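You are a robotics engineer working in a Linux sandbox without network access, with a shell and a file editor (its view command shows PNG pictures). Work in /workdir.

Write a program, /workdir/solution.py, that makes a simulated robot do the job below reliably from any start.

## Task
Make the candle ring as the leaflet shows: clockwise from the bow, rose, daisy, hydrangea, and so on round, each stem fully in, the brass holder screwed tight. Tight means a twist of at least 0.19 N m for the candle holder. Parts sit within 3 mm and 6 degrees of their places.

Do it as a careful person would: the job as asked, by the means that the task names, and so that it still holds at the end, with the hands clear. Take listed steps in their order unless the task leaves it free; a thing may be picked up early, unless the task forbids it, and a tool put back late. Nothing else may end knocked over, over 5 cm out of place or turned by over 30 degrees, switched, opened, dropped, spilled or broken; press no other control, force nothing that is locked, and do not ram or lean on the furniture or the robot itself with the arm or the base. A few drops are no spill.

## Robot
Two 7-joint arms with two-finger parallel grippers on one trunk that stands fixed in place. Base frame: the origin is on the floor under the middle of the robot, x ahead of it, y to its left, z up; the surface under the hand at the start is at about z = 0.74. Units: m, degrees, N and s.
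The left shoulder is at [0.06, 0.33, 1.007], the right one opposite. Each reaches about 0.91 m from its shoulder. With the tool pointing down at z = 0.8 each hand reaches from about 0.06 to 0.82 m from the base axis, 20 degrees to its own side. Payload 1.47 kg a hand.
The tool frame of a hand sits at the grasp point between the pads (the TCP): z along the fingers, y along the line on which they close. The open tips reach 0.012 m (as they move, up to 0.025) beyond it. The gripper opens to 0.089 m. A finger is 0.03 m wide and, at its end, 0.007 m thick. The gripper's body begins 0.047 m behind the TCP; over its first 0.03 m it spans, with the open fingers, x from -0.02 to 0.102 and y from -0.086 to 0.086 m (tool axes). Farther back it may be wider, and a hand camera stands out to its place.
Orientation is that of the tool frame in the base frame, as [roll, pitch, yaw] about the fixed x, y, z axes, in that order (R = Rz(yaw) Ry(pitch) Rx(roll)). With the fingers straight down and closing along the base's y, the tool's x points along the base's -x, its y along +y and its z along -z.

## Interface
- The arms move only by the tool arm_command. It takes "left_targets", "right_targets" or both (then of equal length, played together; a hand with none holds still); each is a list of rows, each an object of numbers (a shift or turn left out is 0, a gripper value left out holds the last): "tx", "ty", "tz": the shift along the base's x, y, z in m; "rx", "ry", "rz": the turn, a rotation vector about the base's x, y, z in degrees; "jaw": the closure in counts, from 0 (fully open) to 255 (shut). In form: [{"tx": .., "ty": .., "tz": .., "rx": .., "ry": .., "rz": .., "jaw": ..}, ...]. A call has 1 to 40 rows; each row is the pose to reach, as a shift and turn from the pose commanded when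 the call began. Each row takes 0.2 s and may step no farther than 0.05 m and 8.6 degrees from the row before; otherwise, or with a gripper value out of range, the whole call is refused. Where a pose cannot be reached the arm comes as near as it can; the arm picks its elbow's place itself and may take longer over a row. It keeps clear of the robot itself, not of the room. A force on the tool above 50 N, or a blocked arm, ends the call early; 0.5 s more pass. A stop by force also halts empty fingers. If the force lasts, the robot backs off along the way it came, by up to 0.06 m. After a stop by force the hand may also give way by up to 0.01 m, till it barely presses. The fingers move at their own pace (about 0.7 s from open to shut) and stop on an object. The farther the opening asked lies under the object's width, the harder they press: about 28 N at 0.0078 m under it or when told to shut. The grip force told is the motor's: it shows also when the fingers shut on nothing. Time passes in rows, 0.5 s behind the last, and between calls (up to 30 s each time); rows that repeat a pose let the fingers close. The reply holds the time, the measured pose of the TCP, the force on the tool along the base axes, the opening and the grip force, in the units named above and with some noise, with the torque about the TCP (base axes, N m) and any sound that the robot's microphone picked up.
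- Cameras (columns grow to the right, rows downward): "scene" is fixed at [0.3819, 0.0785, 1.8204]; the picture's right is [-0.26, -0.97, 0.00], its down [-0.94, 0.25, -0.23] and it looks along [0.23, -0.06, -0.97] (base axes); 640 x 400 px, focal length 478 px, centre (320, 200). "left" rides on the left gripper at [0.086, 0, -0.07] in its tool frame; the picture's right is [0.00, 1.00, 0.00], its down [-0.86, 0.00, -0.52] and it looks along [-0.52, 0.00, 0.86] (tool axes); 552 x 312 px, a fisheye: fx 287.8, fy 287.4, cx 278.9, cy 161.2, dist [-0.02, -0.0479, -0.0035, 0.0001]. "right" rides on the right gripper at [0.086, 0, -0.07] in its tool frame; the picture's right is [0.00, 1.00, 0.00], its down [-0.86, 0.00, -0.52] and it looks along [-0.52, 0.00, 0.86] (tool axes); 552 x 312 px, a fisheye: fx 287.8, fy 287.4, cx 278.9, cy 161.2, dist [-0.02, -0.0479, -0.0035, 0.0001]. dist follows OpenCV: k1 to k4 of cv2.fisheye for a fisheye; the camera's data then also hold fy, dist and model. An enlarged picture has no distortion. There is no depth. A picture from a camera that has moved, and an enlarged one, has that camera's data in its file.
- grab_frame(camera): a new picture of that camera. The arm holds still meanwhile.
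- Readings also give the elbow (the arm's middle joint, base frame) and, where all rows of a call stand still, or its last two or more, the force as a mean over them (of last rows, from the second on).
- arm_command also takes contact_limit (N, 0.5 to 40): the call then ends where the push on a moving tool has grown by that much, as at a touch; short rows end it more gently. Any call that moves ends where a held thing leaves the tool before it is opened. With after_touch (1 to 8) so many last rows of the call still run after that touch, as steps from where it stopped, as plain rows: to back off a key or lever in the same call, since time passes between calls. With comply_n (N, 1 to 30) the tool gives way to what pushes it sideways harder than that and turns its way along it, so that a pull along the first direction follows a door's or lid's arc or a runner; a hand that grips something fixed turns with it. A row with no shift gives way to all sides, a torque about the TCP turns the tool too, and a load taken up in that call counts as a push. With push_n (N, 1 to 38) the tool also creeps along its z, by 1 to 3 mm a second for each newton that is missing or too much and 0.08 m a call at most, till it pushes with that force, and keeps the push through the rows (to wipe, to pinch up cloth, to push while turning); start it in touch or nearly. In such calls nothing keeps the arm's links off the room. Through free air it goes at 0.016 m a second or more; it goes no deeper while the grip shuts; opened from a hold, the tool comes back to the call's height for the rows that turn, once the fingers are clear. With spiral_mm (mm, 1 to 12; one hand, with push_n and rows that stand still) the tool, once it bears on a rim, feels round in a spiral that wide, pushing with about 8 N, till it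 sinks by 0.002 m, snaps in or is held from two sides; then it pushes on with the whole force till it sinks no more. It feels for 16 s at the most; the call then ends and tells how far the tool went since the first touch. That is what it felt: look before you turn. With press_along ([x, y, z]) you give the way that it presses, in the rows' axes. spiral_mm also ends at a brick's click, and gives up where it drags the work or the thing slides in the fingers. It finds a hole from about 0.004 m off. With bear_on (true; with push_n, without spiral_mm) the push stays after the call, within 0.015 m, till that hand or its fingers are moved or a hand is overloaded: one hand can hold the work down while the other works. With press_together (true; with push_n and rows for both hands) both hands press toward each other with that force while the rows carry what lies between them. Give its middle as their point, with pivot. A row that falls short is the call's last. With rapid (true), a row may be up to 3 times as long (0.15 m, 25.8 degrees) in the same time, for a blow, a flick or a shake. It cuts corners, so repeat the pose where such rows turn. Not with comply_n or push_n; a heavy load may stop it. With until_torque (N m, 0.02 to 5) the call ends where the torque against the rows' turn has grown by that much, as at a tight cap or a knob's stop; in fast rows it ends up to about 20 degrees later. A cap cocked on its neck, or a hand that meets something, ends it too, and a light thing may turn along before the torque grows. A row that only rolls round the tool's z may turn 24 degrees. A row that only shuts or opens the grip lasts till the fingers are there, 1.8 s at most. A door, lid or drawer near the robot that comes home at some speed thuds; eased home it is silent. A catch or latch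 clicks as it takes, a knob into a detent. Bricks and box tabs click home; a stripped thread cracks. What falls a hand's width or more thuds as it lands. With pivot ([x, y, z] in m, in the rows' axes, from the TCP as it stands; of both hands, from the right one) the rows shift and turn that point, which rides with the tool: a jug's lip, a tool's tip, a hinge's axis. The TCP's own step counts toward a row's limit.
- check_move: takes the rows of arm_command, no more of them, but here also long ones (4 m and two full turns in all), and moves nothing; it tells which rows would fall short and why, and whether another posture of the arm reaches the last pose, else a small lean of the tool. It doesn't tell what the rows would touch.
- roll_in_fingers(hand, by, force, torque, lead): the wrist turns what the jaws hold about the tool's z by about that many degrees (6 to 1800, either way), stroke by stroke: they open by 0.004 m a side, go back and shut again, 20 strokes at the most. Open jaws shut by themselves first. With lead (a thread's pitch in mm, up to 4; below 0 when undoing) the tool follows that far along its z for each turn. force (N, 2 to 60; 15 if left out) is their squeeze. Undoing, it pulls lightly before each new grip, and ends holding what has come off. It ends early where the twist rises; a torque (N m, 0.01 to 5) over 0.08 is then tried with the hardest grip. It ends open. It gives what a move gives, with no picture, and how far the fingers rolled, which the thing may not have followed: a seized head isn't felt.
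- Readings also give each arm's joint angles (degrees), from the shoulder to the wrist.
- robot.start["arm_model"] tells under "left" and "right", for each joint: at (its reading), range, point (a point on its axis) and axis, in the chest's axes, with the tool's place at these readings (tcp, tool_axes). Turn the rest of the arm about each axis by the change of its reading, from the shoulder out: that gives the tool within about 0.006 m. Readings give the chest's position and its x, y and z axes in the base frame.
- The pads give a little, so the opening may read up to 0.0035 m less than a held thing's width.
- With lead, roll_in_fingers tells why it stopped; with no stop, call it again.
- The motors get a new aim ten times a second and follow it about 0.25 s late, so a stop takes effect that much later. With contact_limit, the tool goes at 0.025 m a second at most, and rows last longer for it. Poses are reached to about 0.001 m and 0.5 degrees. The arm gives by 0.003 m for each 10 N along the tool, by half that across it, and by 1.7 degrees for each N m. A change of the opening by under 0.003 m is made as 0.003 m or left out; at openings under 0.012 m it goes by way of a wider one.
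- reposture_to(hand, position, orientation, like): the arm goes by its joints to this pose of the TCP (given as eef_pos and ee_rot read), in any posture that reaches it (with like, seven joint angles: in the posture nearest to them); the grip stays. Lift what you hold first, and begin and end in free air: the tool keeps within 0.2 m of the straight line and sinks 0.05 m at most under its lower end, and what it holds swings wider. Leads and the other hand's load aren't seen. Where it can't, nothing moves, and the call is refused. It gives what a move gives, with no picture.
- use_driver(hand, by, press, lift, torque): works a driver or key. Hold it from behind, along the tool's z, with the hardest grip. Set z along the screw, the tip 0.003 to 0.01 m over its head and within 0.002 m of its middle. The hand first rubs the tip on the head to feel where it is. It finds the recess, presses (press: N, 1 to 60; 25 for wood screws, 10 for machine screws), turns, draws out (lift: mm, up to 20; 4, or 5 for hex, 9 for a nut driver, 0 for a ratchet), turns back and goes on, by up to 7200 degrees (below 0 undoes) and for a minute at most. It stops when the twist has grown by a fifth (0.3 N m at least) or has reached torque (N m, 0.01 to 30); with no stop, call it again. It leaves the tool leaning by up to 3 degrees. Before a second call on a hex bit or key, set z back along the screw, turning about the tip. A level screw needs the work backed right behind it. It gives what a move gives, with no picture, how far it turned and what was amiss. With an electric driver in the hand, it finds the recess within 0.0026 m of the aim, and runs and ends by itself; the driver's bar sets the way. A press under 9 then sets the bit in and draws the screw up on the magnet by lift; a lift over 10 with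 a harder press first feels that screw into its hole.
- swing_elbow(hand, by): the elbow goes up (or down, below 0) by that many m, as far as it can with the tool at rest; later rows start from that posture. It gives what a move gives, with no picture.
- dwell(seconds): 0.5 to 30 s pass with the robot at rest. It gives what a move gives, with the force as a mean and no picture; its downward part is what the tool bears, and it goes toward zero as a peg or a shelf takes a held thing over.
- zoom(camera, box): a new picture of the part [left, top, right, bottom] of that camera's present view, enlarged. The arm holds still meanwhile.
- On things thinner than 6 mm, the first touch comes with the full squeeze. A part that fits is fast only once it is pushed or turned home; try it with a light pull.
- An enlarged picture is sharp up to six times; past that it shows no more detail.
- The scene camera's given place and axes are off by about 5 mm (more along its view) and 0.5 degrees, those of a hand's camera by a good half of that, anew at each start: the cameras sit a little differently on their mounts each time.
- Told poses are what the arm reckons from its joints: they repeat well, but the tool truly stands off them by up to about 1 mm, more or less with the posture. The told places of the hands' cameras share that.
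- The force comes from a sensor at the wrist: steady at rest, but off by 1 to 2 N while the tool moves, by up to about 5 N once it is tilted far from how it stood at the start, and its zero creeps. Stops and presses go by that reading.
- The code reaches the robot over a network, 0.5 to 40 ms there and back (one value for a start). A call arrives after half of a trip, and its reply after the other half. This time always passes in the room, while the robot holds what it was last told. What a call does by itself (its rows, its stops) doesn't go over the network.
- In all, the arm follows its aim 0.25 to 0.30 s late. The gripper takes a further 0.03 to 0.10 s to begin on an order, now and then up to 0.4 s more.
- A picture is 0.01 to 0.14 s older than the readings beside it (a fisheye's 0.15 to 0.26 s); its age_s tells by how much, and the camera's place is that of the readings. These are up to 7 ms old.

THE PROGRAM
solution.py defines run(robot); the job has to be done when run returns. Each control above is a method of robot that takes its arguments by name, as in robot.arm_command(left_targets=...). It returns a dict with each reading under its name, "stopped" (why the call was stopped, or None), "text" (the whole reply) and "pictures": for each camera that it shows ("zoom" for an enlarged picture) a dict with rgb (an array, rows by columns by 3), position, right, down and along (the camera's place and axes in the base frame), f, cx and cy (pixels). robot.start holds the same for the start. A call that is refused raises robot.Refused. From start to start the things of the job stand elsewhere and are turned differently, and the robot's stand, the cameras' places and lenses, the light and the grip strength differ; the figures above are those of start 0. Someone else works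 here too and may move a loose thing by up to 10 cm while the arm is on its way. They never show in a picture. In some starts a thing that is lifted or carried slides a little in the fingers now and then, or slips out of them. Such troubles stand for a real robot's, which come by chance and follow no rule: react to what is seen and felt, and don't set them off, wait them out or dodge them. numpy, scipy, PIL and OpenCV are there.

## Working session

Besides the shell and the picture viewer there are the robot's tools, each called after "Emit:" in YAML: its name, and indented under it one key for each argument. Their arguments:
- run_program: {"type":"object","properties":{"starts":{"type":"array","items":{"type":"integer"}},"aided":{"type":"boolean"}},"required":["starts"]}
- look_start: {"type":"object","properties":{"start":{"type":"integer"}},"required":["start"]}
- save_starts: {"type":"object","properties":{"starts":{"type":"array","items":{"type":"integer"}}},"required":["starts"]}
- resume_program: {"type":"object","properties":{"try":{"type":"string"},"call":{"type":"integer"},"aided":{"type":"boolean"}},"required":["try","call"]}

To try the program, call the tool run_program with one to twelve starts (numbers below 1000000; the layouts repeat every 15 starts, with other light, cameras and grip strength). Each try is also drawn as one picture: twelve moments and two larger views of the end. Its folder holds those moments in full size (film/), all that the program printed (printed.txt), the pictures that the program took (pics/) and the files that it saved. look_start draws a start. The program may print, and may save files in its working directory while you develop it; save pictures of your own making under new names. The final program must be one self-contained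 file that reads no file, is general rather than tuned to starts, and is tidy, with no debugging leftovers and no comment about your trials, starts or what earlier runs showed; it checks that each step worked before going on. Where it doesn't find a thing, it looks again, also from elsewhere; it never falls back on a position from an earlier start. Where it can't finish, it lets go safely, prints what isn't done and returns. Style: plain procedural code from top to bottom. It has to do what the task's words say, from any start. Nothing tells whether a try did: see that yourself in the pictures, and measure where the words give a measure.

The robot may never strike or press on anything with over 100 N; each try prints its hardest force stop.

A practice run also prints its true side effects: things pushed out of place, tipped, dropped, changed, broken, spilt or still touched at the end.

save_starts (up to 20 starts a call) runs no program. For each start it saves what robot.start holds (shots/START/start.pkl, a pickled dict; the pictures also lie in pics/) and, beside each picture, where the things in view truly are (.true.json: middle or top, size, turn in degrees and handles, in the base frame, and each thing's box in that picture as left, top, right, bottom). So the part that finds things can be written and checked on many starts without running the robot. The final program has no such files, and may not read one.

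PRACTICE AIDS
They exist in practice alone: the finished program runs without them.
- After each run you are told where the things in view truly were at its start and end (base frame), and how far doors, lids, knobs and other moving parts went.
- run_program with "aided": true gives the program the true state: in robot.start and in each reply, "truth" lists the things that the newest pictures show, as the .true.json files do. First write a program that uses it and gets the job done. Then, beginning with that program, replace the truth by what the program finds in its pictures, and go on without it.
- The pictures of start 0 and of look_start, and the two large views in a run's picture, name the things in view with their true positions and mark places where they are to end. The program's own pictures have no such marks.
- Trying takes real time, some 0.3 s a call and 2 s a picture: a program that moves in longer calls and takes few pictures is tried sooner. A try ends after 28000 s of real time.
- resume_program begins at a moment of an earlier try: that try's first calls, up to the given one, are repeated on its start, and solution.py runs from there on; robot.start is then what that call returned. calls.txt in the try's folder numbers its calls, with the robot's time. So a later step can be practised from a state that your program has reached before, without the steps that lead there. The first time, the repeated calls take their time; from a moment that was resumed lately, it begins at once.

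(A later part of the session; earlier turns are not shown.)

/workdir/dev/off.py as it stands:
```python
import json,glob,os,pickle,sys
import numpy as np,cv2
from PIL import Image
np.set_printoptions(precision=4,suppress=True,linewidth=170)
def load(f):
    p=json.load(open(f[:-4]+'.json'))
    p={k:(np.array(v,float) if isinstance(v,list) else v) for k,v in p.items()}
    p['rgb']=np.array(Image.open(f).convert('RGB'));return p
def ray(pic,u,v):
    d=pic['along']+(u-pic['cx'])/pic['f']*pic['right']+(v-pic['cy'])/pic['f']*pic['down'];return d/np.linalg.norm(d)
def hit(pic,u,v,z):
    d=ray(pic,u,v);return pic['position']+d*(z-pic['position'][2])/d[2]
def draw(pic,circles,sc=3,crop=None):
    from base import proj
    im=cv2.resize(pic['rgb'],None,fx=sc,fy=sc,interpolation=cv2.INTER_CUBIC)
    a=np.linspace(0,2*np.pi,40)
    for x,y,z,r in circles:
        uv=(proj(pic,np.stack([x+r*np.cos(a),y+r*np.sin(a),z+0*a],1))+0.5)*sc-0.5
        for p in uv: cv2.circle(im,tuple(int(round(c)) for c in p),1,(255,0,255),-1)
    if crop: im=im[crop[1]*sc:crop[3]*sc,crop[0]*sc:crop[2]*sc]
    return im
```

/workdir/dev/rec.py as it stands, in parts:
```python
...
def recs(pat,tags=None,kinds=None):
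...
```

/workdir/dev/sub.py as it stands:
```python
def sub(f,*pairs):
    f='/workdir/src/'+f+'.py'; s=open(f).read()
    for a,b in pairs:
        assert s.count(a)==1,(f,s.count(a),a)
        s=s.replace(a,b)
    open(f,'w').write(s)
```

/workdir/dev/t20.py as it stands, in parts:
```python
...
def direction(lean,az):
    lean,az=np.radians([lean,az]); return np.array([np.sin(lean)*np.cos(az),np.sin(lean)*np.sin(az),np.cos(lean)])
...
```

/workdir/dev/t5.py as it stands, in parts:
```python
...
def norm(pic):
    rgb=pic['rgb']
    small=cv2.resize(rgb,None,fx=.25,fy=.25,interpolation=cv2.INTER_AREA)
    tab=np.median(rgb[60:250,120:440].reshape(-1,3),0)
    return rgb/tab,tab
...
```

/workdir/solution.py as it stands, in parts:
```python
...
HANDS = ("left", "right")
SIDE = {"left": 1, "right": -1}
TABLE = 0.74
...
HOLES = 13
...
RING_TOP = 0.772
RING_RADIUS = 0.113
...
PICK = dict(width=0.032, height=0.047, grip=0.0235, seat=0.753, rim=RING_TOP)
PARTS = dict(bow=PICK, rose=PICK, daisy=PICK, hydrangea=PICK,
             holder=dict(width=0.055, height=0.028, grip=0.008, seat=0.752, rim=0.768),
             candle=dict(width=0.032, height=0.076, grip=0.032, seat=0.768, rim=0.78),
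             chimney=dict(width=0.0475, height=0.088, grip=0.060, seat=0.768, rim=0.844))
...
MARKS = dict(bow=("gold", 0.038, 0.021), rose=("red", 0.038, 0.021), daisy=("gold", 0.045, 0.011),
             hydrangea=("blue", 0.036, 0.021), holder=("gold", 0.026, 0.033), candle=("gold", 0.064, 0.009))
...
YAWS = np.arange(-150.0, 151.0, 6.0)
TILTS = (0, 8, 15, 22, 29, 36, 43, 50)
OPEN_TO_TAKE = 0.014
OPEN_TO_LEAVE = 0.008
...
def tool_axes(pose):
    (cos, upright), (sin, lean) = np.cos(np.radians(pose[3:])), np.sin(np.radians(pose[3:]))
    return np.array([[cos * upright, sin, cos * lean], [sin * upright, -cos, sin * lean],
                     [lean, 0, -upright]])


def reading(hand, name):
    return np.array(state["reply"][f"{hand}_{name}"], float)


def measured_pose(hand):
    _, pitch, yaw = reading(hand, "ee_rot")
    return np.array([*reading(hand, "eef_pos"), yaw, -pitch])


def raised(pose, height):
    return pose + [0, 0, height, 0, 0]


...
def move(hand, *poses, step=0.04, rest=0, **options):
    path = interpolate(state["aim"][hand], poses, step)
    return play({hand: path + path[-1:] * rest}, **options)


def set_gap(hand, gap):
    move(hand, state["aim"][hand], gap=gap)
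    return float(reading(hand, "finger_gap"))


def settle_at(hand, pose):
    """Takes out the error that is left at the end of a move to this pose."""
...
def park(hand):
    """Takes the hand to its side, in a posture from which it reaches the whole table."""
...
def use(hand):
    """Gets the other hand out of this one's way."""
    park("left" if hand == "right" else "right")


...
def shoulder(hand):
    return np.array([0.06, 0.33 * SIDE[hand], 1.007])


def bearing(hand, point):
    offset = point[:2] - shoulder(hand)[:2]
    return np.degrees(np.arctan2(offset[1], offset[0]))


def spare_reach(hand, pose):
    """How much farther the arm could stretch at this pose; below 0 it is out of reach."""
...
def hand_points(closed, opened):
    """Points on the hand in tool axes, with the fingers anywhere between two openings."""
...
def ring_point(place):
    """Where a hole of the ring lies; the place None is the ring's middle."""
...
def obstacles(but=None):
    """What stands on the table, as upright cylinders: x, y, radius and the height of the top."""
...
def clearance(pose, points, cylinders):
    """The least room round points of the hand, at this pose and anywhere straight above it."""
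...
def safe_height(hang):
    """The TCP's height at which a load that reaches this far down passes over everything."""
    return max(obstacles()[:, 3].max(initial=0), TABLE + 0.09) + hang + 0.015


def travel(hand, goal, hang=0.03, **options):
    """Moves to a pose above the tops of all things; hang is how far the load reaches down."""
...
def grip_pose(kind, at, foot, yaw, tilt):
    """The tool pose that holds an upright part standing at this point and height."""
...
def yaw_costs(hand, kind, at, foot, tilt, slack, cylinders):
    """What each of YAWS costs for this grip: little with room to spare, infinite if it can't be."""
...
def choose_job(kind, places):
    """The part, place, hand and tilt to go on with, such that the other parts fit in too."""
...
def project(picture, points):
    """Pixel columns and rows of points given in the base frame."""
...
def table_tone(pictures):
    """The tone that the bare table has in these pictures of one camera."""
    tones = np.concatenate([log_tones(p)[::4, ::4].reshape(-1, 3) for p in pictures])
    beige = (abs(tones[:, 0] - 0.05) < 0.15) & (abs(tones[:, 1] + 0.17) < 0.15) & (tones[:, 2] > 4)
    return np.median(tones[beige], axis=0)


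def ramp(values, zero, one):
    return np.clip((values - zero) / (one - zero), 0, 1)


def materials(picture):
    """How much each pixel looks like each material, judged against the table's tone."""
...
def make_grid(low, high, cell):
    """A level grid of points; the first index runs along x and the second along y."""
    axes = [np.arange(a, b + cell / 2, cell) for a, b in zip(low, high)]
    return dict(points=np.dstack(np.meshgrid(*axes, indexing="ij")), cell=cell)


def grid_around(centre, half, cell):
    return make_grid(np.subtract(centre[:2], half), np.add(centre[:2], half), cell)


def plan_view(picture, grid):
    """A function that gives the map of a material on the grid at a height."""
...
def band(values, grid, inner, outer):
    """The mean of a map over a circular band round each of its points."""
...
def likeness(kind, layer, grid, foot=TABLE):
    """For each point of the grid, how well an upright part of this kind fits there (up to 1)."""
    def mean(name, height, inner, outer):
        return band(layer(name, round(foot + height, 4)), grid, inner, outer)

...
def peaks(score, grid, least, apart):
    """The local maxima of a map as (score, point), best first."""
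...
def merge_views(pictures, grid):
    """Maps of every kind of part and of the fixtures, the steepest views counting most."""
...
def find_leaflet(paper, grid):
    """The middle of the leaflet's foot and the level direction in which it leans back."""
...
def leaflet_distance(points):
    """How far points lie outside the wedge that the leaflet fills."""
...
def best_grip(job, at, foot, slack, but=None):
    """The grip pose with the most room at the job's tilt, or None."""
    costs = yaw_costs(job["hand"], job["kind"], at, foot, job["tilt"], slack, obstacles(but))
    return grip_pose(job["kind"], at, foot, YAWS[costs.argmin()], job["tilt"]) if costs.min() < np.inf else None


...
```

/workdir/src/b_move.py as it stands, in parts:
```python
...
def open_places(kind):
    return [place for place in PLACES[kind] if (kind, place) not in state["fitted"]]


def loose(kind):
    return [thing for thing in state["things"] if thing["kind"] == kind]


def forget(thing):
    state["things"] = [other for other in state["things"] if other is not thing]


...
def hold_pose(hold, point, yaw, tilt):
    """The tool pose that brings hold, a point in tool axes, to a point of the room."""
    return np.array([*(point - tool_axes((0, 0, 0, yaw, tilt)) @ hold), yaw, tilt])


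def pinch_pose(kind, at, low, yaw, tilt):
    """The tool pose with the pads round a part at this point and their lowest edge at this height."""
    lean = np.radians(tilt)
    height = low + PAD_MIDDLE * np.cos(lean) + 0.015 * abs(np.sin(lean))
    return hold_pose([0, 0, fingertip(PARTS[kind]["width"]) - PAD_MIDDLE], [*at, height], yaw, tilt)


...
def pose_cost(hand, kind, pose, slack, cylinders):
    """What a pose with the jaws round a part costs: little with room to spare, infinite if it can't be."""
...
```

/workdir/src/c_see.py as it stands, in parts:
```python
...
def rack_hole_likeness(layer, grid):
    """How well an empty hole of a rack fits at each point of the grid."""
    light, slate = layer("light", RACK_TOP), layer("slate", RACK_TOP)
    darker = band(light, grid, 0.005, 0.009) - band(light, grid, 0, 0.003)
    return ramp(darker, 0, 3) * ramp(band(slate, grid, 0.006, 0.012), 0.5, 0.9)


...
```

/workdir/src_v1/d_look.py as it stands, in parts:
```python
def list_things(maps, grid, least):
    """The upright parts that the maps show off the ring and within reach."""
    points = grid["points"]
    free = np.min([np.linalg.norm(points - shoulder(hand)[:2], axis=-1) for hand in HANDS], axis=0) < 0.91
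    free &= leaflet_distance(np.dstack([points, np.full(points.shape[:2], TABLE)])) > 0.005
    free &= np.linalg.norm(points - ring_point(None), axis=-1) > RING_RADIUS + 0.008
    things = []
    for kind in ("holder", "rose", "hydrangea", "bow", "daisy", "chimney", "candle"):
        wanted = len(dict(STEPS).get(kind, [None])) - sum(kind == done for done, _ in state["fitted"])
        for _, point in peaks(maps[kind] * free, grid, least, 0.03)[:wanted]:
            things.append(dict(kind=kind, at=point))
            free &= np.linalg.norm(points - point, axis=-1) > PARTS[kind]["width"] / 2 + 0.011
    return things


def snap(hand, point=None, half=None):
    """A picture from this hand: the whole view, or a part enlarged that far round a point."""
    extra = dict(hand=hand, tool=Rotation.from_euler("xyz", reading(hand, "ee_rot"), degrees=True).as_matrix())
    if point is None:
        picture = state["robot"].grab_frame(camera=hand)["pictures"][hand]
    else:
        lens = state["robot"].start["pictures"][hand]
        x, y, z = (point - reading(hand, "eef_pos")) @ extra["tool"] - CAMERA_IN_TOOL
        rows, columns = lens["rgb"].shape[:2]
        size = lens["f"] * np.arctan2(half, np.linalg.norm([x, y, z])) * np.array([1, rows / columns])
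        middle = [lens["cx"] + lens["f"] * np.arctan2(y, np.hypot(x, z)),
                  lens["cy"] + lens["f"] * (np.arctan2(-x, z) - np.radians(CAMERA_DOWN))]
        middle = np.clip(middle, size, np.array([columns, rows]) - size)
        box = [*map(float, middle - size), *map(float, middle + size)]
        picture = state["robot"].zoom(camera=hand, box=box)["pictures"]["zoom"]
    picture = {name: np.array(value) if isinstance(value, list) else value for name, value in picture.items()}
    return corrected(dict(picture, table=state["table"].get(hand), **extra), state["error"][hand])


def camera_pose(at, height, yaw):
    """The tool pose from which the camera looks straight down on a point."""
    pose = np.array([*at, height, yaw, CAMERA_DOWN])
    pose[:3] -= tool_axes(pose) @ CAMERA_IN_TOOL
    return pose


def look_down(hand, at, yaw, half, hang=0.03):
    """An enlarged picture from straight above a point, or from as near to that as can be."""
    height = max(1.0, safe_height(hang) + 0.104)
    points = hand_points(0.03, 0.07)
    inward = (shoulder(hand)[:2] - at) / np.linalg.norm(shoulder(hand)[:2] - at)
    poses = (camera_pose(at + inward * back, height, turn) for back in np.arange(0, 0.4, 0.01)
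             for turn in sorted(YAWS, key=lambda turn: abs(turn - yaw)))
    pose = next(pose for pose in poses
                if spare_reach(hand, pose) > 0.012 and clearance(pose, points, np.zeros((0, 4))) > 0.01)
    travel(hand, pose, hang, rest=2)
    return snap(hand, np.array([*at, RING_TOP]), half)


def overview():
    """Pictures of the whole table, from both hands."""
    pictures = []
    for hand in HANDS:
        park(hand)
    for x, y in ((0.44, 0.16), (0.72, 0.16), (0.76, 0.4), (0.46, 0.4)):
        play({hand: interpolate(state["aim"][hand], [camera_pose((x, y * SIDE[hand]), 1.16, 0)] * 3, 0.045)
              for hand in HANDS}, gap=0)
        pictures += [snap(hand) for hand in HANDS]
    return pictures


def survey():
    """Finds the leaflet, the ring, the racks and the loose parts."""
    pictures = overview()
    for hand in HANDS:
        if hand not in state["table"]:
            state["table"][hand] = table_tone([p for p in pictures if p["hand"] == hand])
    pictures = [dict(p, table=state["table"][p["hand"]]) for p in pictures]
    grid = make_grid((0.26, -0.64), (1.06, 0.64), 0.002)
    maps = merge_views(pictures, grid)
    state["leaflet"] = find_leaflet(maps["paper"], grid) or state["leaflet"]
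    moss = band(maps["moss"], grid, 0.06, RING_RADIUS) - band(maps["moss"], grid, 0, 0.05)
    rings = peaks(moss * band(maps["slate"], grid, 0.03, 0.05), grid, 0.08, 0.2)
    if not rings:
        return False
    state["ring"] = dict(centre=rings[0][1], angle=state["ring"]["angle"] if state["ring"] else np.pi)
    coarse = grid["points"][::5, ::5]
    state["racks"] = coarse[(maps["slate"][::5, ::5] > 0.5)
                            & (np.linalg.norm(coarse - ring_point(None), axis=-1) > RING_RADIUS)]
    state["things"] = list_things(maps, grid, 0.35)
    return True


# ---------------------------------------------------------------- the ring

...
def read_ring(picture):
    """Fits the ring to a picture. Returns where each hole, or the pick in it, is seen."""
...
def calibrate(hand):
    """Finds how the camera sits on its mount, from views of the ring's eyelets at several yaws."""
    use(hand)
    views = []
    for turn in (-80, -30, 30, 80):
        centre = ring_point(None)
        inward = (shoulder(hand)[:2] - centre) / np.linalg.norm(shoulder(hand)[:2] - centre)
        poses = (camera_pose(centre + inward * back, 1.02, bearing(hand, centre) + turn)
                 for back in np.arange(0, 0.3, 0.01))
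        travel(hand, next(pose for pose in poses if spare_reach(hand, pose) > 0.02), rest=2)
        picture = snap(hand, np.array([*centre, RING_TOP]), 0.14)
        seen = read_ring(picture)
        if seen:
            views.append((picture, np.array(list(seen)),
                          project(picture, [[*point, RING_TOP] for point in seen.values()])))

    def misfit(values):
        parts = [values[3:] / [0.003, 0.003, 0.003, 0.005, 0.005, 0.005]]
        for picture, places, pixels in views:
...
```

```bash
cd /workdir && python3 - <<'E'
import sys; sys.path.insert(0,'dev')
from sub import sub
s=open('src/d_look.py').read()
i=s.index('def list_things'); j=s.index('def snap')
s='''def open_ground(grid):
    """The points of a grid that lie within reach and in front of or beside the leaflet."""
    points = grid["points"]
    near = np.min([np.linalg.norm(points - shoulder(hand)[:2], axis=-1) for hand in HANDS], axis=0) < 0.91
    return near & (leaflet_distance(np.dstack([points, np.full(points.shape[:2], TABLE)])) > 0.008)


def list_things(maps, grid, least):
    """The upright parts that the maps show off the ring."""
    points = grid["points"]
    free = open_ground(grid) & (np.linalg.norm(points - ring_point(None), axis=-1) > RING_RADIUS + 0.008)
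    things = []
    for kind in PARTS:
        for _, point in peaks(maps[kind] * free, grid, least, 0.03)[:len(open_places(kind))]:
            things.append(dict(kind=kind, at=point))
            free &= np.linalg.norm(points - point, axis=-1) > PARTS[kind]["width"] / 2 + 0.011
    return things


def list_strays(kind):
    """The points at which the last survey shows what may be a fallen part of this kind."""
    grid = table_grid()
    score = merge_views(state["overview"], grid, {kind: partial(stray_likeness, kind)})[kind] * open_ground(grid)
    known = [thing["at"] for thing in state["things"]] + [ring_point(place) for _, place in state["fitted"]]
    return [point for _, point in peaks(score, grid, 0.09, 0.05)
            if all(np.linalg.norm(point - other) > 0.015 for other in known)][:6]


# ---------------------------------------------------------------- looking

'''+s[j:]
i=s.index('def look_down'); j=s.index('def overview')
s=s[:i]+'''def look_down(hand, at, yaw, half, hang=0.03, aside=(0, 0)):
    """An enlarged picture of a point from straight above, or from as near to that as can be.

    aside shifts the camera; hang is how far the hand's load reaches down.
    """
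    height = max(1.0, safe_height(hang) + 0.104)
    points = hand_points(0.03, 0.07)
    inward = (shoulder(hand)[:2] - at) / np.linalg.norm(shoulder(hand)[:2] - at)
    poses = (camera_pose(at + aside + inward * back, height, turn) for back in np.arange(0, 0.4, 0.01)
             for turn in sorted(YAWS, key=lambda turn: abs(turn - yaw)))
    travel(hand, next((pose for pose in poses if spare_reach(hand, pose) > 0.012
                       and clearance(pose, points, NOTHING) > 0.01), state["aim"][hand]), hang, rest=2)
    return snap(hand, np.array([*at, RING_TOP]), half)


'''+s[j:]
i=s.index('def survey'); j=s.index('# ---------------------------------------------------------------- the ring')
s=s[:i]+'''def table_grid():
    return make_grid((0.26, -0.64), (1.06, 0.64), 0.002)


def survey():
    """Finds the leaflet, the ring, the racks and the upright parts. Returns whether it saw the ring."""
    pictures = overview()
    for hand in HANDS:
        state["table"].setdefault(hand, table_tone([p for p in pictures if p["hand"] == hand]))
    state["overview"] = [dict(p, table=state["table"][p["hand"]]) for p in pictures]
    grid = table_grid()
    maps = merge_views(state["overview"], grid, dict(
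        {kind: partial(likeness, kind) for kind in PARTS}, holes=rack_hole_likeness,
        moss=lambda layer, _: layer("moss", RING_TOP), slate=lambda layer, _: layer("slate", RACK_TOP),
        paper=lambda layer, _: layer("paper", TABLE + 0.005)))
    state["leaflet"] = find_leaflet(maps["paper"], grid) or state["leaflet"]
    moss = band(maps["moss"], grid, 0.06, RING_RADIUS) - band(maps["moss"], grid, 0, 0.05)
    rings = peaks(moss * band(maps["slate"], grid, 0.03, 0.05), grid, 0.05, 0.2)
    if not rings:
        return False
    state["ring"] = dict(centre=rings[0][1], angle=state["ring"]["angle"] if state["ring"] else np.pi)
    off_ring = np.linalg.norm(grid["points"] - ring_point(None), axis=-1) > RING_RADIUS
    state["racks"] = grid["points"][::5, ::5][((maps["slate"] > 0.5) & off_ring)[::5, ::5]]
    state["rack holes"] = [point for _, point in peaks(maps["holes"] * off_ring, grid, 0.08, 0.03)]
    state["things"] = list_things(maps, grid, 0.35)
    return True


'''+s[j:]
open('src/d_look.py','w').write(s)
sub('d_look',
('''        inward = (shoulder(hand)[:2] - centre) / np.linalg.norm(shoulder(hand)[:2] - centre)
        poses = (camera_pose(centre + inward * back, 1.02, bearing(hand, centre) + turn)
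                 for back in np.arange(0, 0.3, 0.01))
        travel(hand, next(pose for pose in poses if spare_reach(hand, pose) > 0.02), rest=2)
''','''        inward = (shoulder(hand)[:2] - centre) / np.linalg.norm(shoulder(hand)[:2] - centre)
        poses = (camera_pose(centre + inward * back, 1.02, bearing(hand, centre) + turn)
                 for back in np.arange(0, 0.3, 0.01))
        travel(hand, next((pose for pose in poses if spare_reach(hand, pose) > 0.02), state["aim"][hand]), rest=2)
'''))
E
cat > src/e_work.py <<'E'
# ---------------------------------------------------------------- taking and placing

def hang_of(kind):
    """How far a held part may reach below the TCP."""
    return PARTS[kind]["grip"] + 0.03


def locate(picture, kind, near, foot=TABLE):
    """The middle of an upright part of this kind that is seen from above near a point, or None."""
    grid = grid_around(near, 0.06, 0.0005)
    layer = plan_view(picture, grid)
    score = likeness(kind, layer, grid, foot) * (np.linalg.norm(grid["points"] - near, axis=-1) < 0.024)
    found = peaks(score, grid, 0.4, 0.04)
    if not found or np.linalg.norm(found[0][1] - near) > 0.016:
        return None
    point = found[0][1]
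    if kind in MARKS:
        material, height, radius = MARKS[kind]
        mark = cv2.morphologyEx(layer(material, foot + height), cv2.MORPH_CLOSE,
                                cv2.getStructuringElement(cv2.MORPH_ELLIPSE, (17, 17)))
        for _ in range(3):
            weight = 1e-6 + mark * (np.linalg.norm(grid["points"] - point, axis=-1) < radius) * 1e3
            point = np.tensordot(weight, grid["points"], 2) / weight.sum()
    return point


def still_there(hand, kind, at, foot=TABLE):
    """Whether the hand, just above this point, sees the part stand upright there."""
    grid = grid_around(at, 0.035, 0.001)
    picture = snap(hand, np.array([*at, foot + PARTS[kind]["grip"]]), 0.07)
    score = likeness(kind, plan_view(picture, grid), grid, foot)[np.linalg.norm(grid["points"] - at, axis=-1) < 0.003]
    note('score', kind, score.max())
    return score.max() > PARTS[kind]["match"]


def add_strangers(picture, at):
    """Takes note of parts that the picture shows near this point, where none was known to stand."""
    grid = grid_around(at, 0.12, 0.002)
    layer = plan_view(picture, grid)
    for thing in list_things({kind: likeness(kind, layer, grid) for kind in PARTS}, grid, 0.65):
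        if np.linalg.norm(thing["at"] - at) < 0.1 and all(
                np.linalg.norm(thing["at"] - known["at"]) > 0.018 for known in state["things"]):
            note('stranger', thing)
            state["things"].append(thing)


def holds(hand):
    """Whether the shut fingers have something between them."""
    return reading(hand, "finger_gap") > 0.012


def let_go(hand, gap, rise):
    """Opens the fingers and draws them straight up."""
    set_gap(hand, gap)
    move(hand, raised(state["aim"][hand], rise), step=0.015)


def grasp(hand, pose, narrowest, widest):
    """Lowers the open hand to the pose and shuts it; it lets go again if the width is wrong."""
    opening, above = float(reading(hand, "finger_gap")), state["aim"][hand]
    touched = move(hand, pose, contact_limit=8)
    if not touched and narrowest < set_gap(hand, 0) < widest:
        return True
    note('missed', touched, reading(hand, "finger_gap"))
    state["failed"].append((hand, pose))
    let_go(hand, opening, above[2] - state["aim"][hand][2])
    return False


def take(job):
    """Picks up the job's part. Returns whether the hand holds it."""
    hand, kind, thing = job["hand"], job["kind"], job["thing"]
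    part = PARTS[kind]
    use(hand)
    set_gap(hand, part["width"] + OPEN_TO_TAKE)
    picture = look_down(hand, thing["at"], best_grip(job, thing["at"], TABLE, OPEN_TO_TAKE, thing)[3], 0.12)
    at = locate(picture, kind, thing["at"])
    note('close', job, at)
    if at is None:
        return False
    thing["at"] = at
    add_strangers(picture, at)
    job["grip"] = best_grip(job, at, TABLE, OPEN_TO_TAKE, thing)
    if job["grip"] is None:
        return False
    above = raised(job["grip"], part["height"] - part["grip"] + 0.015)
    if travel(hand, above, rest=1):
        state["failed"].append((hand, job["grip"]))
        return False
    settle_at(hand, above)
    if not (still_there(hand, kind, at) and grasp(hand, job["grip"], part["width"] - 0.004, part["width"] + 0.004)):
        return False
    forget(thing)
    note('grip', job)
    return True


def carry(hand, kind, above):
    """Brings the held part to this pose. Returns whether it is there and still held."""
    if not holds(hand) or travel(hand, above, hang_of(kind), step=0.03):
        return False
    settle_at(hand, above)
    return holds(hand)


def lower_into(hand, seated, depth, spiral):
    """Lowers the load into an opening this deep, feeling for it if it lands on the rim.

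    Returns how high above its seat the load stays.
    """
    move(hand, raised(seated, -0.006), contact_limit=5)
    note('touch', hand, seated)
    if 0.0018 < measured_pose(hand)[2] - seated[2] < depth + 0.007 and holds(hand):
        play({hand: [state["aim"][hand]] * 3}, push_n=9, spiral_mm=spiral, press_along=[0, 0, -1])
        note('spiral', hand, seated)
    return measured_pose(hand)[2] - seated[2]


def set_down(hand, kind, pose):
    """Lowers the held part at this pose till it touches, and lets go."""
    part = PARTS[kind]
    if holds(hand):
        travel(hand, raised(pose, 0.025), hang_of(kind), step=0.03)
        move(hand, raised(pose, -0.002), contact_limit=3)
    let_go(hand, max(part["width"], float(reading(hand, "finger_gap"))) + OPEN_TO_TAKE, 0.05)


def look_at_place(hand, place, yaw, hang=0.03):
    """A picture from above a place of the ring, and what read_ring finds in it."""
    picture = look_down(hand, ring_point(place), yaw, 0.15 if place is None else 0.2, hang)
    return picture, read_ring(picture)


def is_seen_in_place(hand, kind, place, yaw):
    """Whether a look from above, or a second one at another yaw, shows the part in its place."""
    for turn in (0, -50 * np.sign(yaw + 1e-3)):
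        picture, seen = look_at_place(hand, place, yaw + turn)
        note('after', kind, place, seen)
        if place in seen:
            return True
        at = locate(picture, kind, ring_point(None), PARTS[kind]["seat"]) if seen and place is None else None
        if at is not None and np.linalg.norm(at - ring_point(None)) < 0.0025:
            return True
    return False


def put(job):
    """Sets the held part into its place, or else back where it stood. Returns whether it is in."""
    hand, kind, place = job["hand"], job["kind"], job["place"]
    part = PARTS[kind]
    depth = part["rim"] - part["seat"]
    for spiral in (4, 6):
        seated = best_grip(job, ring_point(place), part["seat"], OPEN_TO_LEAVE)
        if seated is None or not holds(hand):
            break
        _, seen = look_at_place(hand, place, seated[3], hang_of(kind))
        at = seen.get(place, ring_point(place))
        note('ring', job, seen, at)
        seated = best_grip(job, at, part["seat"], OPEN_TO_LEAVE)
        if not seen or seated is None:
            break
        if not carry(hand, kind, raised(seated, depth + 0.008)):
            state["failed"].append((hand, seated))
            continue
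        note('held', job)
        if lower_into(hand, seated, depth, spiral) < part["play"] and holds(hand):
            let_go(hand, part["width"] + OPEN_TO_LEAVE, part["height"] - part["grip"] + 0.015)
            state["fitted"].append((kind, place))
            if is_seen_in_place(hand, kind, place, seated[3]):
                return True
            state["fitted"].pop()
            return False
    set_down(hand, kind, job["grip"])
    return False


# ---------------------------------------------------------------- screwing the holder on

def twist(hand, samples):
    """The mean torque with which the hand is held back in turning clockwise."""
    torques = []
    for _ in range(samples):
        state["reply"] = state["robot"].dwell(seconds=0.5)
        torques.append(reading(hand, "torque")[2])
    return np.mean(torques)


def holder_arc(start, end, tilt, step=8):
    """The poses that turn the hand round the holder from one yaw to another."""
    foot = PARTS["holder"]["seat"] - THREAD_TRAVEL
    count = max(1, int(np.ceil(abs(end - start) / step)))
    return [grip_pose("holder", ring_point(None), foot, yaw, tilt) for yaw in np.linspace(start, end, count + 1)[1:]]


def choose_stroke():
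    """The hand, tilt and first and last yaw of the longest free stroke round the holder, or None."""
    centre, around, ways = ring_point(None), obstacles(), []
    around = around[np.linalg.norm(around[:, :2] - centre, axis=1) > 0.01]
    for hand in HANDS:
        for tilt in TILTS[:5]:
            free = yaw_costs(hand, "holder", centre, PARTS["holder"]["seat"] - THREAD_TRAVEL, tilt, 0.01, around) < np.inf
            yaws = max((run[1:] for run in np.split(np.r_[0, YAWS], np.flatnonzero(~free) + 1)), key=len)
            if len(yaws) > 10:
                ways.append((min(len(yaws), 36) - 0.5 * tilt, hand, tilt,
                             min(yaws.max(), yaws.mean() + 105), max(yaws.min(), yaws.mean() - 105)))
    return max(ways)[1:] if ways else None


def tighten(hand, first, tilt):
    """Turns the holder on in small steps, weighing the twist at rest. Returns whether it is tight."""
    zero = twist(hand, 6)
    set_gap(hand, 0)
    for pose in holder_arc(first, first - 48, tilt, 3):
        play({hand: [pose]})
        torque = twist(hand, 3) - zero
        note('creep', hand, torque)
        if torque > TIGHT - 0.02 and (torque + twist(hand, 3) - zero) / 2 > TIGHT:
            return True
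    return False


def screw_holder():
    """Turns the holder down its stud stroke by stroke. Returns whether it is tight."""
    part, stroke = PARTS["holder"], choose_stroke()
    if stroke is None:
        return False
    hand, tilt, first, last = stroke
    use(hand)
    set_gap(hand, part["width"] + 0.012)
    if not look_at_place(hand, None, first)[1]:
        return False
    grip = holder_arc(first, first, tilt)[0]
    if (travel(hand, raised(grip, 0.035), rest=1) or not still_there(hand, "holder", ring_point(None), part["seat"])
            or not grasp(hand, grip, part["width"] - 0.004, part["width"] + 0.004)):
        return False
    tight = False
    for _ in range(int(2000 / (first - last)) + 1):
        if abs(set_gap(hand, 0) - part["width"]) > 0.004:
            break
        stop = play({hand: holder_arc(first, last, tilt)}, until_torque=0.08)
        note('stroke', hand, stop)
        set_gap(hand, part["width"] + 0.009)
        play({hand: holder_arc(state["aim"][hand][3], first, tilt)})
        if stop:
            tight = tighten(hand, first, tilt)
            if tight:
                break
            set_gap(hand, part["width"] + 0.009)
            play({hand: holder_arc(state["aim"][hand][3], first, tilt)})
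    let_go(hand, part["width"] + 0.009, 0.04)
    return is_seen_in_place(hand, "holder", None, state["aim"][hand][3]) and tight


E
cat > src/f_rescue.py <<'E'
# ---------------------------------------------------------------- reading a fallen part's pose

def middle_height(kind):
    """How far the middle of a part's biggest piece lies from its foot."""
    profile = SHAPES[kind][-1][0]
    return (profile[0][0] + profile[-1][0]) / 2


def lowest_point(kind, foot, axis):
    """The height of the lowest point of a part whose axis runs from its foot in this direction."""
    return min(foot[2] + height * axis[2] - radius * np.hypot(*axis[:2])
               for profile, _, _ in SHAPES[kind] for height, radius in profile)


def on_ring(at):
    return np.linalg.norm(at[:2] - ring_point(None)) < RING_RADIUS


def on_table(at):
    """Whether a thing at this point can only be resting on the bare table."""
    return (np.linalg.norm(at[:2] - ring_point(None)) > RING_RADIUS + 0.02
            and np.all(np.linalg.norm(state["racks"] - at[:2], axis=1) > 0.02))


def gain_maps(picture, kind):
    """For each piece of a part, how well each pixel suits it (-1 to 1), at half the picture's size."""
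    layers = materials(picture)
    any_piece = np.max([layers[material] for _, material, _ in SHAPES[kind]], axis=0)
    return [cv2.resize(np.float32(2 * np.maximum(layers[material], 0.5 * any_piece * (weight <= 1)) - 1),
                       None, fx=0.5, fy=0.5, interpolation=cv2.INTER_AREA) for _, material, weight in SHAPES[kind]]


def overlap(kind, views, foot, axis):
    """How well a part's outline in this pose suits the views: the sum over its pixels, and the mean."""
    across = np.linalg.svd([axis])[2][1:]
    angles = np.linspace(0, 2 * np.pi, 16, endpoint=False)
    circle = np.c_[np.cos(angles), np.sin(angles)] @ across
    total = area = 0
    for picture, gains in views:
        labels = np.zeros(gains[0].shape, np.uint8)
        facing = np.sign(axis @ (picture["position"] - foot))
        for index, (profile, _, _) in sorted(enumerate(SHAPES[kind]), key=lambda item: facing * item[1][0][0][0]):
            pixels = project(picture, np.vstack([foot + height * axis + radius * circle for height, radius in profile]))
            cv2.fillConvexPoly(labels, cv2.convexHull(np.int32(np.clip(pixels - 0.5, -2000, 2000) * 8)), index + 1, shift=4)
        for index, (_, _, weight) in enumerate(SHAPES[kind]):
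            covered = gains[index][labels == index + 1]
            total, area = total + weight * covered.sum(), area + weight * covered.size
    return total, total / max(area, 1)


def read_pose(kind, pictures, near):
    """The foot and axis of a part that the pictures show near a point, or None."""
    grid = grid_around(near, 0.06, 0.002)
    layers = [plan_view(picture, grid) for picture in pictures]
    closeness = ramp(np.linalg.norm(grid["points"] - near, axis=-1), 0.06, 0.02)
    blobs = [(score, *point, height) for height in (0.757, 0.767, 0.777, 0.79) for score, point in peaks(
        closeness * np.mean([band(layer(SHAPES[kind][-1][1], height), grid, 0, PARTS[kind]["width"] / 2)
                             for layer in layers], axis=0), grid, 0.1, 0.05)]
    if not blobs:
        return None
    middle = np.array(max(blobs)[1:])
    views = [(picture, gain_maps(picture, kind)) for picture in pictures]
    resting = PARTS[kind] is not PICK and on_table(middle)

    def unpack(values):
        axis = values[3:] / np.linalg.norm(values[3:])
        foot = values[:3] - middle_height(kind) * axis
        return foot + [0, 0, resting * (TABLE - lowest_point(kind, foot, axis))], axis

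    def misfit(values):
        return -overlap(kind, views, *unpack(values))[0]

    axes = [(0, 0, 1), (0, 0, -1)] + [(np.cos(angle), np.sin(angle), rise) for rise in (0.5, 0, -0.45, -1.2)
                                      for angle in np.radians(np.arange(0, 360, 12))]
    fits = []
    for _ in range(2):
        for guess in sorted((np.r_[middle, axis] for axis in axes), key=misfit)[:2]:
            simplex = np.vstack([guess, guess + np.diag([0.004] * 3 + [0.25] * 3)])
            fits.append(minimize(misfit, guess, method="Nelder-Mead", options=dict(initial_simplex=simplex, maxfev=350)))
        best = min(fits, key=lambda fit: fit.fun).x
        middle = best[:3]
    note('fit', kind, *unpack(best), overlap(kind, views, *unpack(best))[1])
    return unpack(best) if overlap(kind, views, *unpack(best))[1] > 0.4 else None


def examine(kind, at):
    """Looks at a point from three sides. Returns the foot and axis of the part there, or None."""
    hand = "left" if at[1] > 0 else "right"
    use(hand)
    set_gap(hand, 0.07)
    yaw = bearing(hand, at)
    ahead, left = tool_axes((0, 0, 0, yaw, 0))[:2, :2].T * [[1], [-1]]
    return read_pose(kind, [look_down(hand, at, yaw, 0.085, aside=aside)
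                            for aside in (0.11 * left, -0.11 * ahead, -0.11 * left)], at)


# ---------------------------------------------------------------- standing a fallen part up

def clear_spots(hand):
    """Points on the bare table, well within this hand's reach, that have room all round."""
    grid = make_grid((0.38, -0.46), (0.72, 0.46), 0.02)
    around = obstacles()
    room = (np.linalg.norm(grid["points"][..., None, :] - around[:, :2], axis=-1) - around[:, 2]).min(-1)
    score = np.minimum(room, 0.14) - 0.2 * abs(np.linalg.norm(grid["points"] - shoulder(hand)[:2], axis=-1) - 0.48)
    return [point for _, point in peaks(score * (room > 0.05) * (grid["points"][..., 1] * SIDE[hand] > -0.15),
                                        grid, 0.0, 0.06)[:8]]


def fallen_grips(kind, foot, axis):
    """The ways to pinch a fallen part, cheapest first.

    Each tells the tilt at which the part would be upright in the hand, and where its foot would be.
    """
    point = foot + (PARTS[kind]["grip"] + PAD_MIDDLE) * axis
    floor = TABLE if on_table(point) else max(TABLE, lowest_point(kind, foot, axis))
    heading = np.degrees(np.arctan2(axis[1], axis[0]))
    around, grips = obstacles(), []
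    for yaw in (heading, heading - np.copysign(180, heading), *YAWS[::2]):
        for tilt in FALLEN_TILTS if abs(yaw) <= YAWS.max() else ():
            pose = pinch_pose(kind, point[:2], floor + 0.003, yaw, tilt)
            pose[2] += max(0, point[2] - (pose[:3] + tool_axes(pose)[:, 2] * PAD_MIDDLE)[2])
            forward, skew, along = axis @ tool_axes(pose)
            slack = round(min(OPEN_TO_TAKE + 0.05 * abs(skew), 0.085 - PARTS[kind]["width"]), 3)
            for hand in HANDS if PARTS[kind] is PICK or abs(skew) < 0.55 else ():
                grips.append(dict(hand=hand, pose=pose, slack=slack, skew=abs(skew),
                                  upright=np.degrees(np.arctan2(forward, -along)),
                                  hold=(foot - pose[:3]) @ tool_axes(pose) * [1, 0, 1],
                                  cost=pose_cost(hand, kind, pose, slack, around) + 60 * abs(skew)))
    return sorted((grip for grip in grips if grip["cost"] < np.inf), key=lambda grip: grip["cost"])


def plan_standing(kind, grips):
    """The best grip from which the part can be stood up at once, with the point and pose for it; or None."""
    around, plans = obstacles(), []
    for grip in [grip for grip in grips if grip["skew"] < 0.09 and -38 < grip["upright"] < 52][:12]:
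        hand = grip["hand"]
        for point in state["rack holes"] if PARTS[kind] is PICK else clear_spots(hand):
            for yaw in YAWS[::2]:
                pose = hold_pose(grip["hold"], [*point, TABLE + 0.001], yaw, max(grip["upright"], -35))
                cost = grip["cost"] + pose_cost(hand, kind, pose, OPEN_TO_TAKE, around) + 0.3 * abs(grip["upright"] - 5)
                if cost < np.inf:
                    plans.append((cost, grip, point, pose))
    return min(plans, key=lambda plan: plan[0])[1:] if plans else None


def plan_laying(kind, grip):
    """The cost and pose for laying the gripped part on a clear spot, so that it can be stood up next."""
    hand, around = grip["hand"], obstacles()
    wanted = 64 if PARTS[kind] is PICK else 90
    leans = {tilt: (tilt - grip["upright"] + 180) % 360 - 180 for tilt in range(-30, 56, 5)}
    tilt = min(leans, key=lambda tilt: abs(abs(leans[tilt]) - wanted))
    plans = [(np.inf, None)]
    for point in clear_spots(hand):
        for yaw in YAWS[::3]:
            pose = pinch_pose(kind, point, TABLE + 0.005, yaw, tilt)
            footward = yaw if leans[tilt] > 0 else yaw - np.copysign(180, yaw)
            following = pose_cost(hand, kind, pinch_pose(kind, point, TABLE + 0.003, footward, 58), OPEN_TO_TAKE, around)
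            plans.append((pose_cost(hand, kind, pose, OPEN_TO_TAKE, around) + min(following, 150)
                          + 0.2 * abs(footward - bearing(hand, point)), pose))
    cost, pose = min(plans, key=lambda plan: plan[0])
    return cost + 2 * max(0, abs(leans[tilt]) - 90), pose


def pick_up_fallen(kind, grip, foot, axis):
    """Takes a fallen part in this grip if it still lies as it did. Returns whether the hand holds it."""
    hand, width = grip["hand"], PARTS[kind]["width"]
    use(hand)
    set_gap(hand, width + grip["slack"])
    above = raised(grip["pose"], 0.05)
    if travel(hand, above, rest=1):
        state["failed"].append((hand, grip["pose"]))
        return False
    settle_at(hand, above)
    picture = snap(hand, foot + middle_height(kind) * axis, 0.07)
    note('fallen', grip, overlap(kind, [(picture, gain_maps(picture, kind))], foot, axis)[1])
    return (overlap(kind, [(picture, gain_maps(picture, kind))], foot, axis)[1] > 0.1
            and grasp(hand, grip["pose"], width / 2, width + grip["slack"] - 0.003))


def stand_in_rack(kind, grip, hole, pose):
    """Sets the held pick into a hole of a rack. Returns where it stands, or None."""
    hand = grip["hand"]
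    for spiral in (5, 8):
        if not holds(hand):
            break
        grid = grid_around(hole, 0.025, 0.0005)
        picture = look_down(hand, hole, pose[3], 0.07, hang_of(kind))
        found = peaks(rack_hole_likeness(plan_view(picture, grid), grid), grid, 0.1, 0.03)
        note('hole', found and found[0][1] - hole)
        if not found:
            break
        hole = found[0][1]
        pose = hold_pose(grip["hold"], [*hole, TABLE + 0.001], *pose[3:])
        if (carry(hand, kind, raised(pose, RACK_TOP - TABLE + 0.012))
                and lower_into(hand, pose, RACK_TOP - TABLE, spiral) < 0.009 and holds(hand)):
            let_go(hand, PARTS[kind]["width"] + OPEN_TO_TAKE, 0.05)
            return hole
    state["failed"].append((hand, pose))
    return None


def rescue(kind, at):
    """Makes sure of a part near this point, standing it up if need be. Returns where it stands, or None."""
    for _ in range(6):
        found = examine(kind, at)
        if found is None:
            return None
        foot, axis = found
        at = (foot + middle_height(kind) * axis)[:2]
        if axis[2] > 0.95 and not on_ring(at):
            return at
        grips = fallen_grips(kind, foot, axis)
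        grip, point, pose = plan_standing(kind, grips) or (None, None, None)
        if grip is None:
            steepest = sorted(grips, key=lambda grip: grip["cost"] + 2 * max(0, abs(grip["upright"]) - 110))
            plans = [(grip, *plan_laying(kind, grip)) for grip in steepest[:6]]
            grip, _, pose = min(plans, key=lambda plan: plan[0]["cost"] + plan[1], default=(None, None, None))
        note('plan', grip, point, pose)
        if pose is None:
            return None
        if not pick_up_fallen(kind, grip, foot, axis):
            continue
        if point is not None and PARTS[kind] is PICK:
            hole = stand_in_rack(kind, grip, point, pose)
            if hole is not None:
                return hole
            pose = grip["pose"]
        if holds(grip["hand"]):
            at = (pose[:3] + PAD_MIDDLE * tool_axes(pose)[:, 2])[:2]
        set_down(grip["hand"], kind, pose)
    return None


def recover(kind):
    """Looks for the parts of this kind that are still needed, and sees to it that they stand."""
    standing = 0
    for thing in loose(kind) + [dict(at=point) for point in list_strays(kind)]:
        if standing == len(open_places(kind)):
            break
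        if "kind" in thing or all(np.linalg.norm(thing["at"] - other["at"]) > 0.03 for other in loose(kind)):
            forget(thing)
            at = rescue(kind, thing["at"])
            note('rescued', kind, at)
            if at is not None:
                state["things"].append(dict(kind=kind, at=at))
                standing += 1


E
cat > src/g_run.py <<'E'
# ---------------------------------------------------------------- the job

def fit(kind):
    """Brings the parts of one kind into their places. Returns whether all are in."""
    mishaps = 0
    while open_places(kind) and mishaps < 6:
        job = choose_job(kind) if len(loose(kind)) >= len(open_places(kind)) else None
        note('job', job)
        if job and take(job) and put(job):
            continue
        mishaps += 1
        survey()
        note('survey')
        for other in PLACES:
            if other == kind or len(loose(other)) < len(open_places(other)):
                recover(other)
    return not open_places(kind)


def fasten_holder():
    """Sets the holder on its stud and screws it tight. Returns whether it is."""
    for _ in range(3):
        if not fit("holder"):
            return False
        if screw_holder():
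            return True
        survey()
        if loose("holder"):
            state["fitted"].clear()
    return False


def build():
    """Does the steps of the leaflet in their order. Returns what isn't done."""
    if not any(survey() and all(calibrate(hand) for hand in HANDS) for _ in range(3)):
        return "the ring wasn't found, so nothing is fitted"
    note('survey')
    if not fasten_holder():
        return "the holder isn't screwed tight, so the later steps are left out"
    for kind in PLACES:
        if not fit(kind):
            return f"not every {kind} is in its place, so the later steps are left out"
    seen = {}
    for yaw in (-40, 40):
        seen.update(look_at_place(state["hand"], None, yaw)[1])
    return None if len(seen) == HOLES else f"{HOLES - len(seen)} of the picks are no longer seen in their holes"


def run(robot):
    state.clear()
    state.update(robot=robot, reply=robot.start, table={}, error={hand: np.zeros(6) for hand in HANDS},
                 leaflet=None, ring=None, racks=np.zeros((0, 2)), things=[], fitted=[], failed=[])
    state["aim"] = {hand: measured_pose(hand) for hand in HANDS}
    for hand in HANDS:
        if abs(state["aim"][hand][3]) > 120:
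            wound_clockwise = reading(hand, "joint angles")[6] > 0
            state["aim"][hand][3] = state["aim"][hand][3] % 360 - 360 * wound_clockwise
    undone = build()
    for hand in HANDS:
        park(hand)
    print(f"Not done: {undone}." if undone else "The candle ring is made.")
E
cat > src/z_dev.py <<'E'


import time as _time
NM={'battery candle':'candle','candle chimney':'chimney','candle holder':'holder'}
D=dict(truth=[],log=open('log.txt','w'))
def out(*a,loud=False):
    t=' '.join(str(x) for x in a); D['log'].write('%.0f #%d c%d '%(state['reply']['time_s'],D.get('n',0),state['robot'].n)+t+'\n'); D['log'].flush()
    if loud: print(t)
def mm(v): return 'None' if v is None or len(np.atleast_1d(v))==0 else '['+' '.join('%.1f'%x for x in np.atleast_1d(v)*1000)+']'
def pp(p): return 'None' if p is None else '(%.0f %.0f %.0f y%.0f t%.0f)'%(*p[:3]*1000,*p[3:])
def tru(kind,p):
    T=[t for t in D['truth'] if NM.get(t['name'],t['name'].split()[0])==kind]
    return min(T,key=lambda t:np.linalg.norm(np.array(t['centre'][:2])-p[:2])) if T else None
def err(kind,p):
    t=None if p is None else tru(kind,p)
    return 'n/a' if t is None else mm(p-t['centre'][:len(p)])+' tilt %s z %s'%(t['tilt'],t['centre'][2])
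import pickle as _pk, copy as _cp
REC=open('rec.pkl','wb'); _snap=snap
def snap(hand,*a,**k):
    p=_snap(hand,*a,**k); D['n']=D.get('n',-1)+1
    D.setdefault('recs',[]).append(dict(n=D['n'],pic={x:y for x,y in p.items() if x!='rgb'},truth=D['truth'],pose=measured_pose(hand),gap=float(reading(hand,'finger_gap')),job=_cp.deepcopy(D.get('job')),time=state['reply']['time_s'],
        state=_cp.deepcopy({x:state.get(x) for x in ('ring','fitted','things','leaflet','racks','rack holes','failed')})))
    return p
def note(tag,*a):
    if tag=='job': D['job']=a[0]
    for r in D.pop('recs',[]): _pk.dump(dict(r,tag=tag,args=a if tag in('fit','after') else None),REC); REC.flush()
    if tag=='survey':
        out('survey',len(state['things']),' '.join(t['kind'][:2] for t in state['things']),mm(state['ring']['centre']),len(state['rack holes']))
    elif tag=='job':
        j=a[0]; out('JOB',j and (j['kind'],j['place'],j['hand'],j['tilt'],mm(j['thing']['at'])))
    elif tag=='close': out(' ',tag,a[0]['kind'],None if a[1] is None else mm(a[1]-a[0]['thing']['at']),'err',err(a[0]['kind'],a[1]))
    elif tag in('grip','held'): h=a[0]['hand']; out(' ',tag,pp(measured_pose(h)),'gap',reading(h,'finger_gap'))
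    elif tag=='ring': out('  ring',len(a[1]),a[0]['place'] in a[1],mm(a[2]-ring_point(a[0]['place'])),err('moss',ring_point(None))[:12])
    elif tag in('touch','spiral'): out(' ',tag,mm((measured_pose(a[0])-a[1])[:3]),reading(a[0],'force'),(state['reply']['stopped'] or '')[30:60])
    elif tag=='after': out('  after',len(a[2]),a[1] in a[2],err(a[0],ring_point(a[1])))
    elif tag=='stroke': out('  stroke',pp(state['aim'][a[0]]),reading(a[0],'force'),(a[1] or '')[30:60])
    elif tag=='creep': out('  creep %.3f'%a[1])
    elif tag=='fit': out('  FIT',a[0],mm(a[1]),'lean %.0f head %.0f q %.2f'%(np.degrees(np.arccos(a[2][2])),np.degrees(np.arctan2(a[2][1],a[2][0])),a[3]),err(a[0],a[1]+a[2]*PARTS[a[0]]['height']/2))
    elif tag=='plan': g=a[0]; out('  PLAN',g and (g['hand'],pp(g['pose']),'up %.0f skew %.2f cost %.0f'%(g['upright'],g['skew'],g['cost'])),'stand' if a[1] is not None else 'lay',pp(a[2]))
    elif tag=='fallen': out('  fallen hover %.2f'%a[1])
    elif tag=='hole': out('  hole',mm(a[0]))
    elif tag=='rescued': out('  RESCUED',a[0],mm(a[1]))
    else: out(' ',tag,*a)
class Spy:
    def __init__(s,r): s.r=r; s.start=r.start; s.Refused=r.Refused; s.n=0
    def __getattr__(s,name):
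        def f(**k):
            r=getattr(s.r,name)(**k); s.n+=1
            if 'truth' in r and r.get('pictures'): D['truth']=r['truth']
            st=r.get('stopped')
            if st and not ('contact_limit' in k and 'force on the tool changed' in st) and 'torque grew' not in st and 'spiral_mm' not in k: out('STOP',name,st[:150])
            for key in r:
                if 'sound' in key or 'hear' in key: out('SOUND',r[key])
            return r
        return f
_play=play
def play(*a,**k):
    r=_play(*a,**k)
    if r=='the hand fell short': out('SHORT',{h:(pp(p[-1]),pp(measured_pose(h))) for h,p in a[0].items()})
    return r
_run=run
def run(robot):
    t=_time.process_time()
    try: _run(Spy(robot))
    except Exception:
        import traceback; tb=traceback.format_exc(); out(tb); print('CRASH',tb[-150:])
    print('cpu %.0f'%(_time.process_time()-t),'fitted',len(state['fitted']))
E
python3 - <<'E'
import sys; sys.path.insert(0,'dev')
from sub import sub
sub('b_move',('''    """Gets the other hand out of this one's way."""
''','''    """Gets the other hand out of this one's way."""
    state["hand"] = hand
'''))
sub('e_work',('''            yaws = max((run[1:] for run in np.split(np.r_[0, YAWS], np.flatnonzero(~free) + 1)), key=len)
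''','''            stretches = np.split(np.arange(len(YAWS)), np.flatnonzero(~free))
            yaws = YAWS[max((stretch[free[stretch]] for stretch in stretches), key=len)]
'''),
('''weight = 1e-6 + mark * (np.linalg.norm(grid["points"] - point, axis=-1) < radius) * 1e3''','''weight = (mark + 1e-6) * (np.linalg.norm(grid["points"] - point, axis=-1) < radius)'''))
E
cat > build.sh <<'E'
#!/bin/sh
cd /workdir && cat src/[a-z]_*.py > solution.py && python3 -m py_compile solution.py
E
./build.sh; python3 -m pyflakes solution.py 2>/dev/null | head
cat > dev/t24.py <<'E'
import sys,time; sys.path.insert(0,'dev')
from rec import *
o={}
for r in recs('01[56]_*',('after','close','score'),('chimney',)):
    state.update(r['state']); 
    if r['tag']=='after':
        read_ring(r['pic']); c=ring_point(None); p=locate(r['pic'],'chimney',c,.768)
    elif r['tag']=='close': c=np.array(tru(r,'chimney',r['job']['thing']['at'])['centre'][:2]); p=locate(r['pic'],'chimney',r['job']['thing']['at'])
    else:
        at=r['job']['thing']['at']; grid=grid_around(at,.035,.001); o.setdefault('sc',[]).append(round(float(likeness('chimney',plan_view(r['pic'],grid),grid)[np.linalg.norm(grid['points']-at,axis=-1)<.003].max()),2)); continue
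    o.setdefault(r['tag'],[]).append(None if p is None else round(float(np.linalg.norm(p-c)*1000),1))
for k,v in o.items(): print(k,v)
R=list(recs('017_*',('fallen',))); o=[]
for i in range(0,len(R),3):
    t=R[i]['target']; k=NM.get(t['name'],t['name'].split()[0]); state.update(R[i]['state']); state['racks']=np.zeros((0,2))
    r=read_pose(k,[x['pic'] for x in R[i:i+3]],np.array(t['centre'][:2]))
    if r is None: print(k,'none'); continue
    foot,ax=r; c=foot+PARTS[k]['height']/2*ax
    o.append('%s%d:%+.0f/%.1f'%(k[:2],t['tilt'],np.degrees(np.arccos(ax[2]))-t['tilt'],np.linalg.norm(c-t['centre'])*1000))
print(' '.join(sorted(o)))
E
python3 dev/t24.py
```

```text
close [2.0, 2.2, 1.2, 1.2, 0.3, 1.1, 0.9, 1.3, 1.3, 0.7, 1.2, 0.8, 1.2, 2.2, 0.7, 1.5, 0.5, 1.9, 1.7, 0.9]
sc [0.74, 0.78, 0.74, 0.78, 0.73, 0.85, 0.83, 0.8, 0.7, 0.75, 0.9, 0.83, 0.79, 0.81, 0.74, 0.79, 0.81, 0.73, 0.74, 0.75]
after [0.3, 1.4, 0.9, 0.2, 1.4, 1.6, 1.0, 1.2, 0.5, 1.0, None, 0.4, 1.1, 1.3, 0.9, 0.7, 0.9, 1.0, 0.7, 0.4]
bo180:-1/1.0 bo64:-3/2.2 bo90:-4/1.8 ca90:+18/7.1 ca90:+45/15.7 ch90:+0/1.6 ch90:+1/0.9 ch90:+1/1.0 ch90:-1/0.4 da180:-1/0.8 da180:-2/0.9 da64:-1/2.2 da90:-1/2.3 da90:-1/2.3 da90:-3/1.4 hy180:-0/0.6 hy180:-1/0.8 hy68:-2/1.0 hy90:-1/1.1 hy90:-2/1.1 hy90:-2/1.6 hy90:-3/0.8 ro113:-3/3.1 ro180:-2/1.3 ro180:-2/2.5 ro180:-2/3.0 ro90:-2/1.3 ro90:-2/1.8
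```

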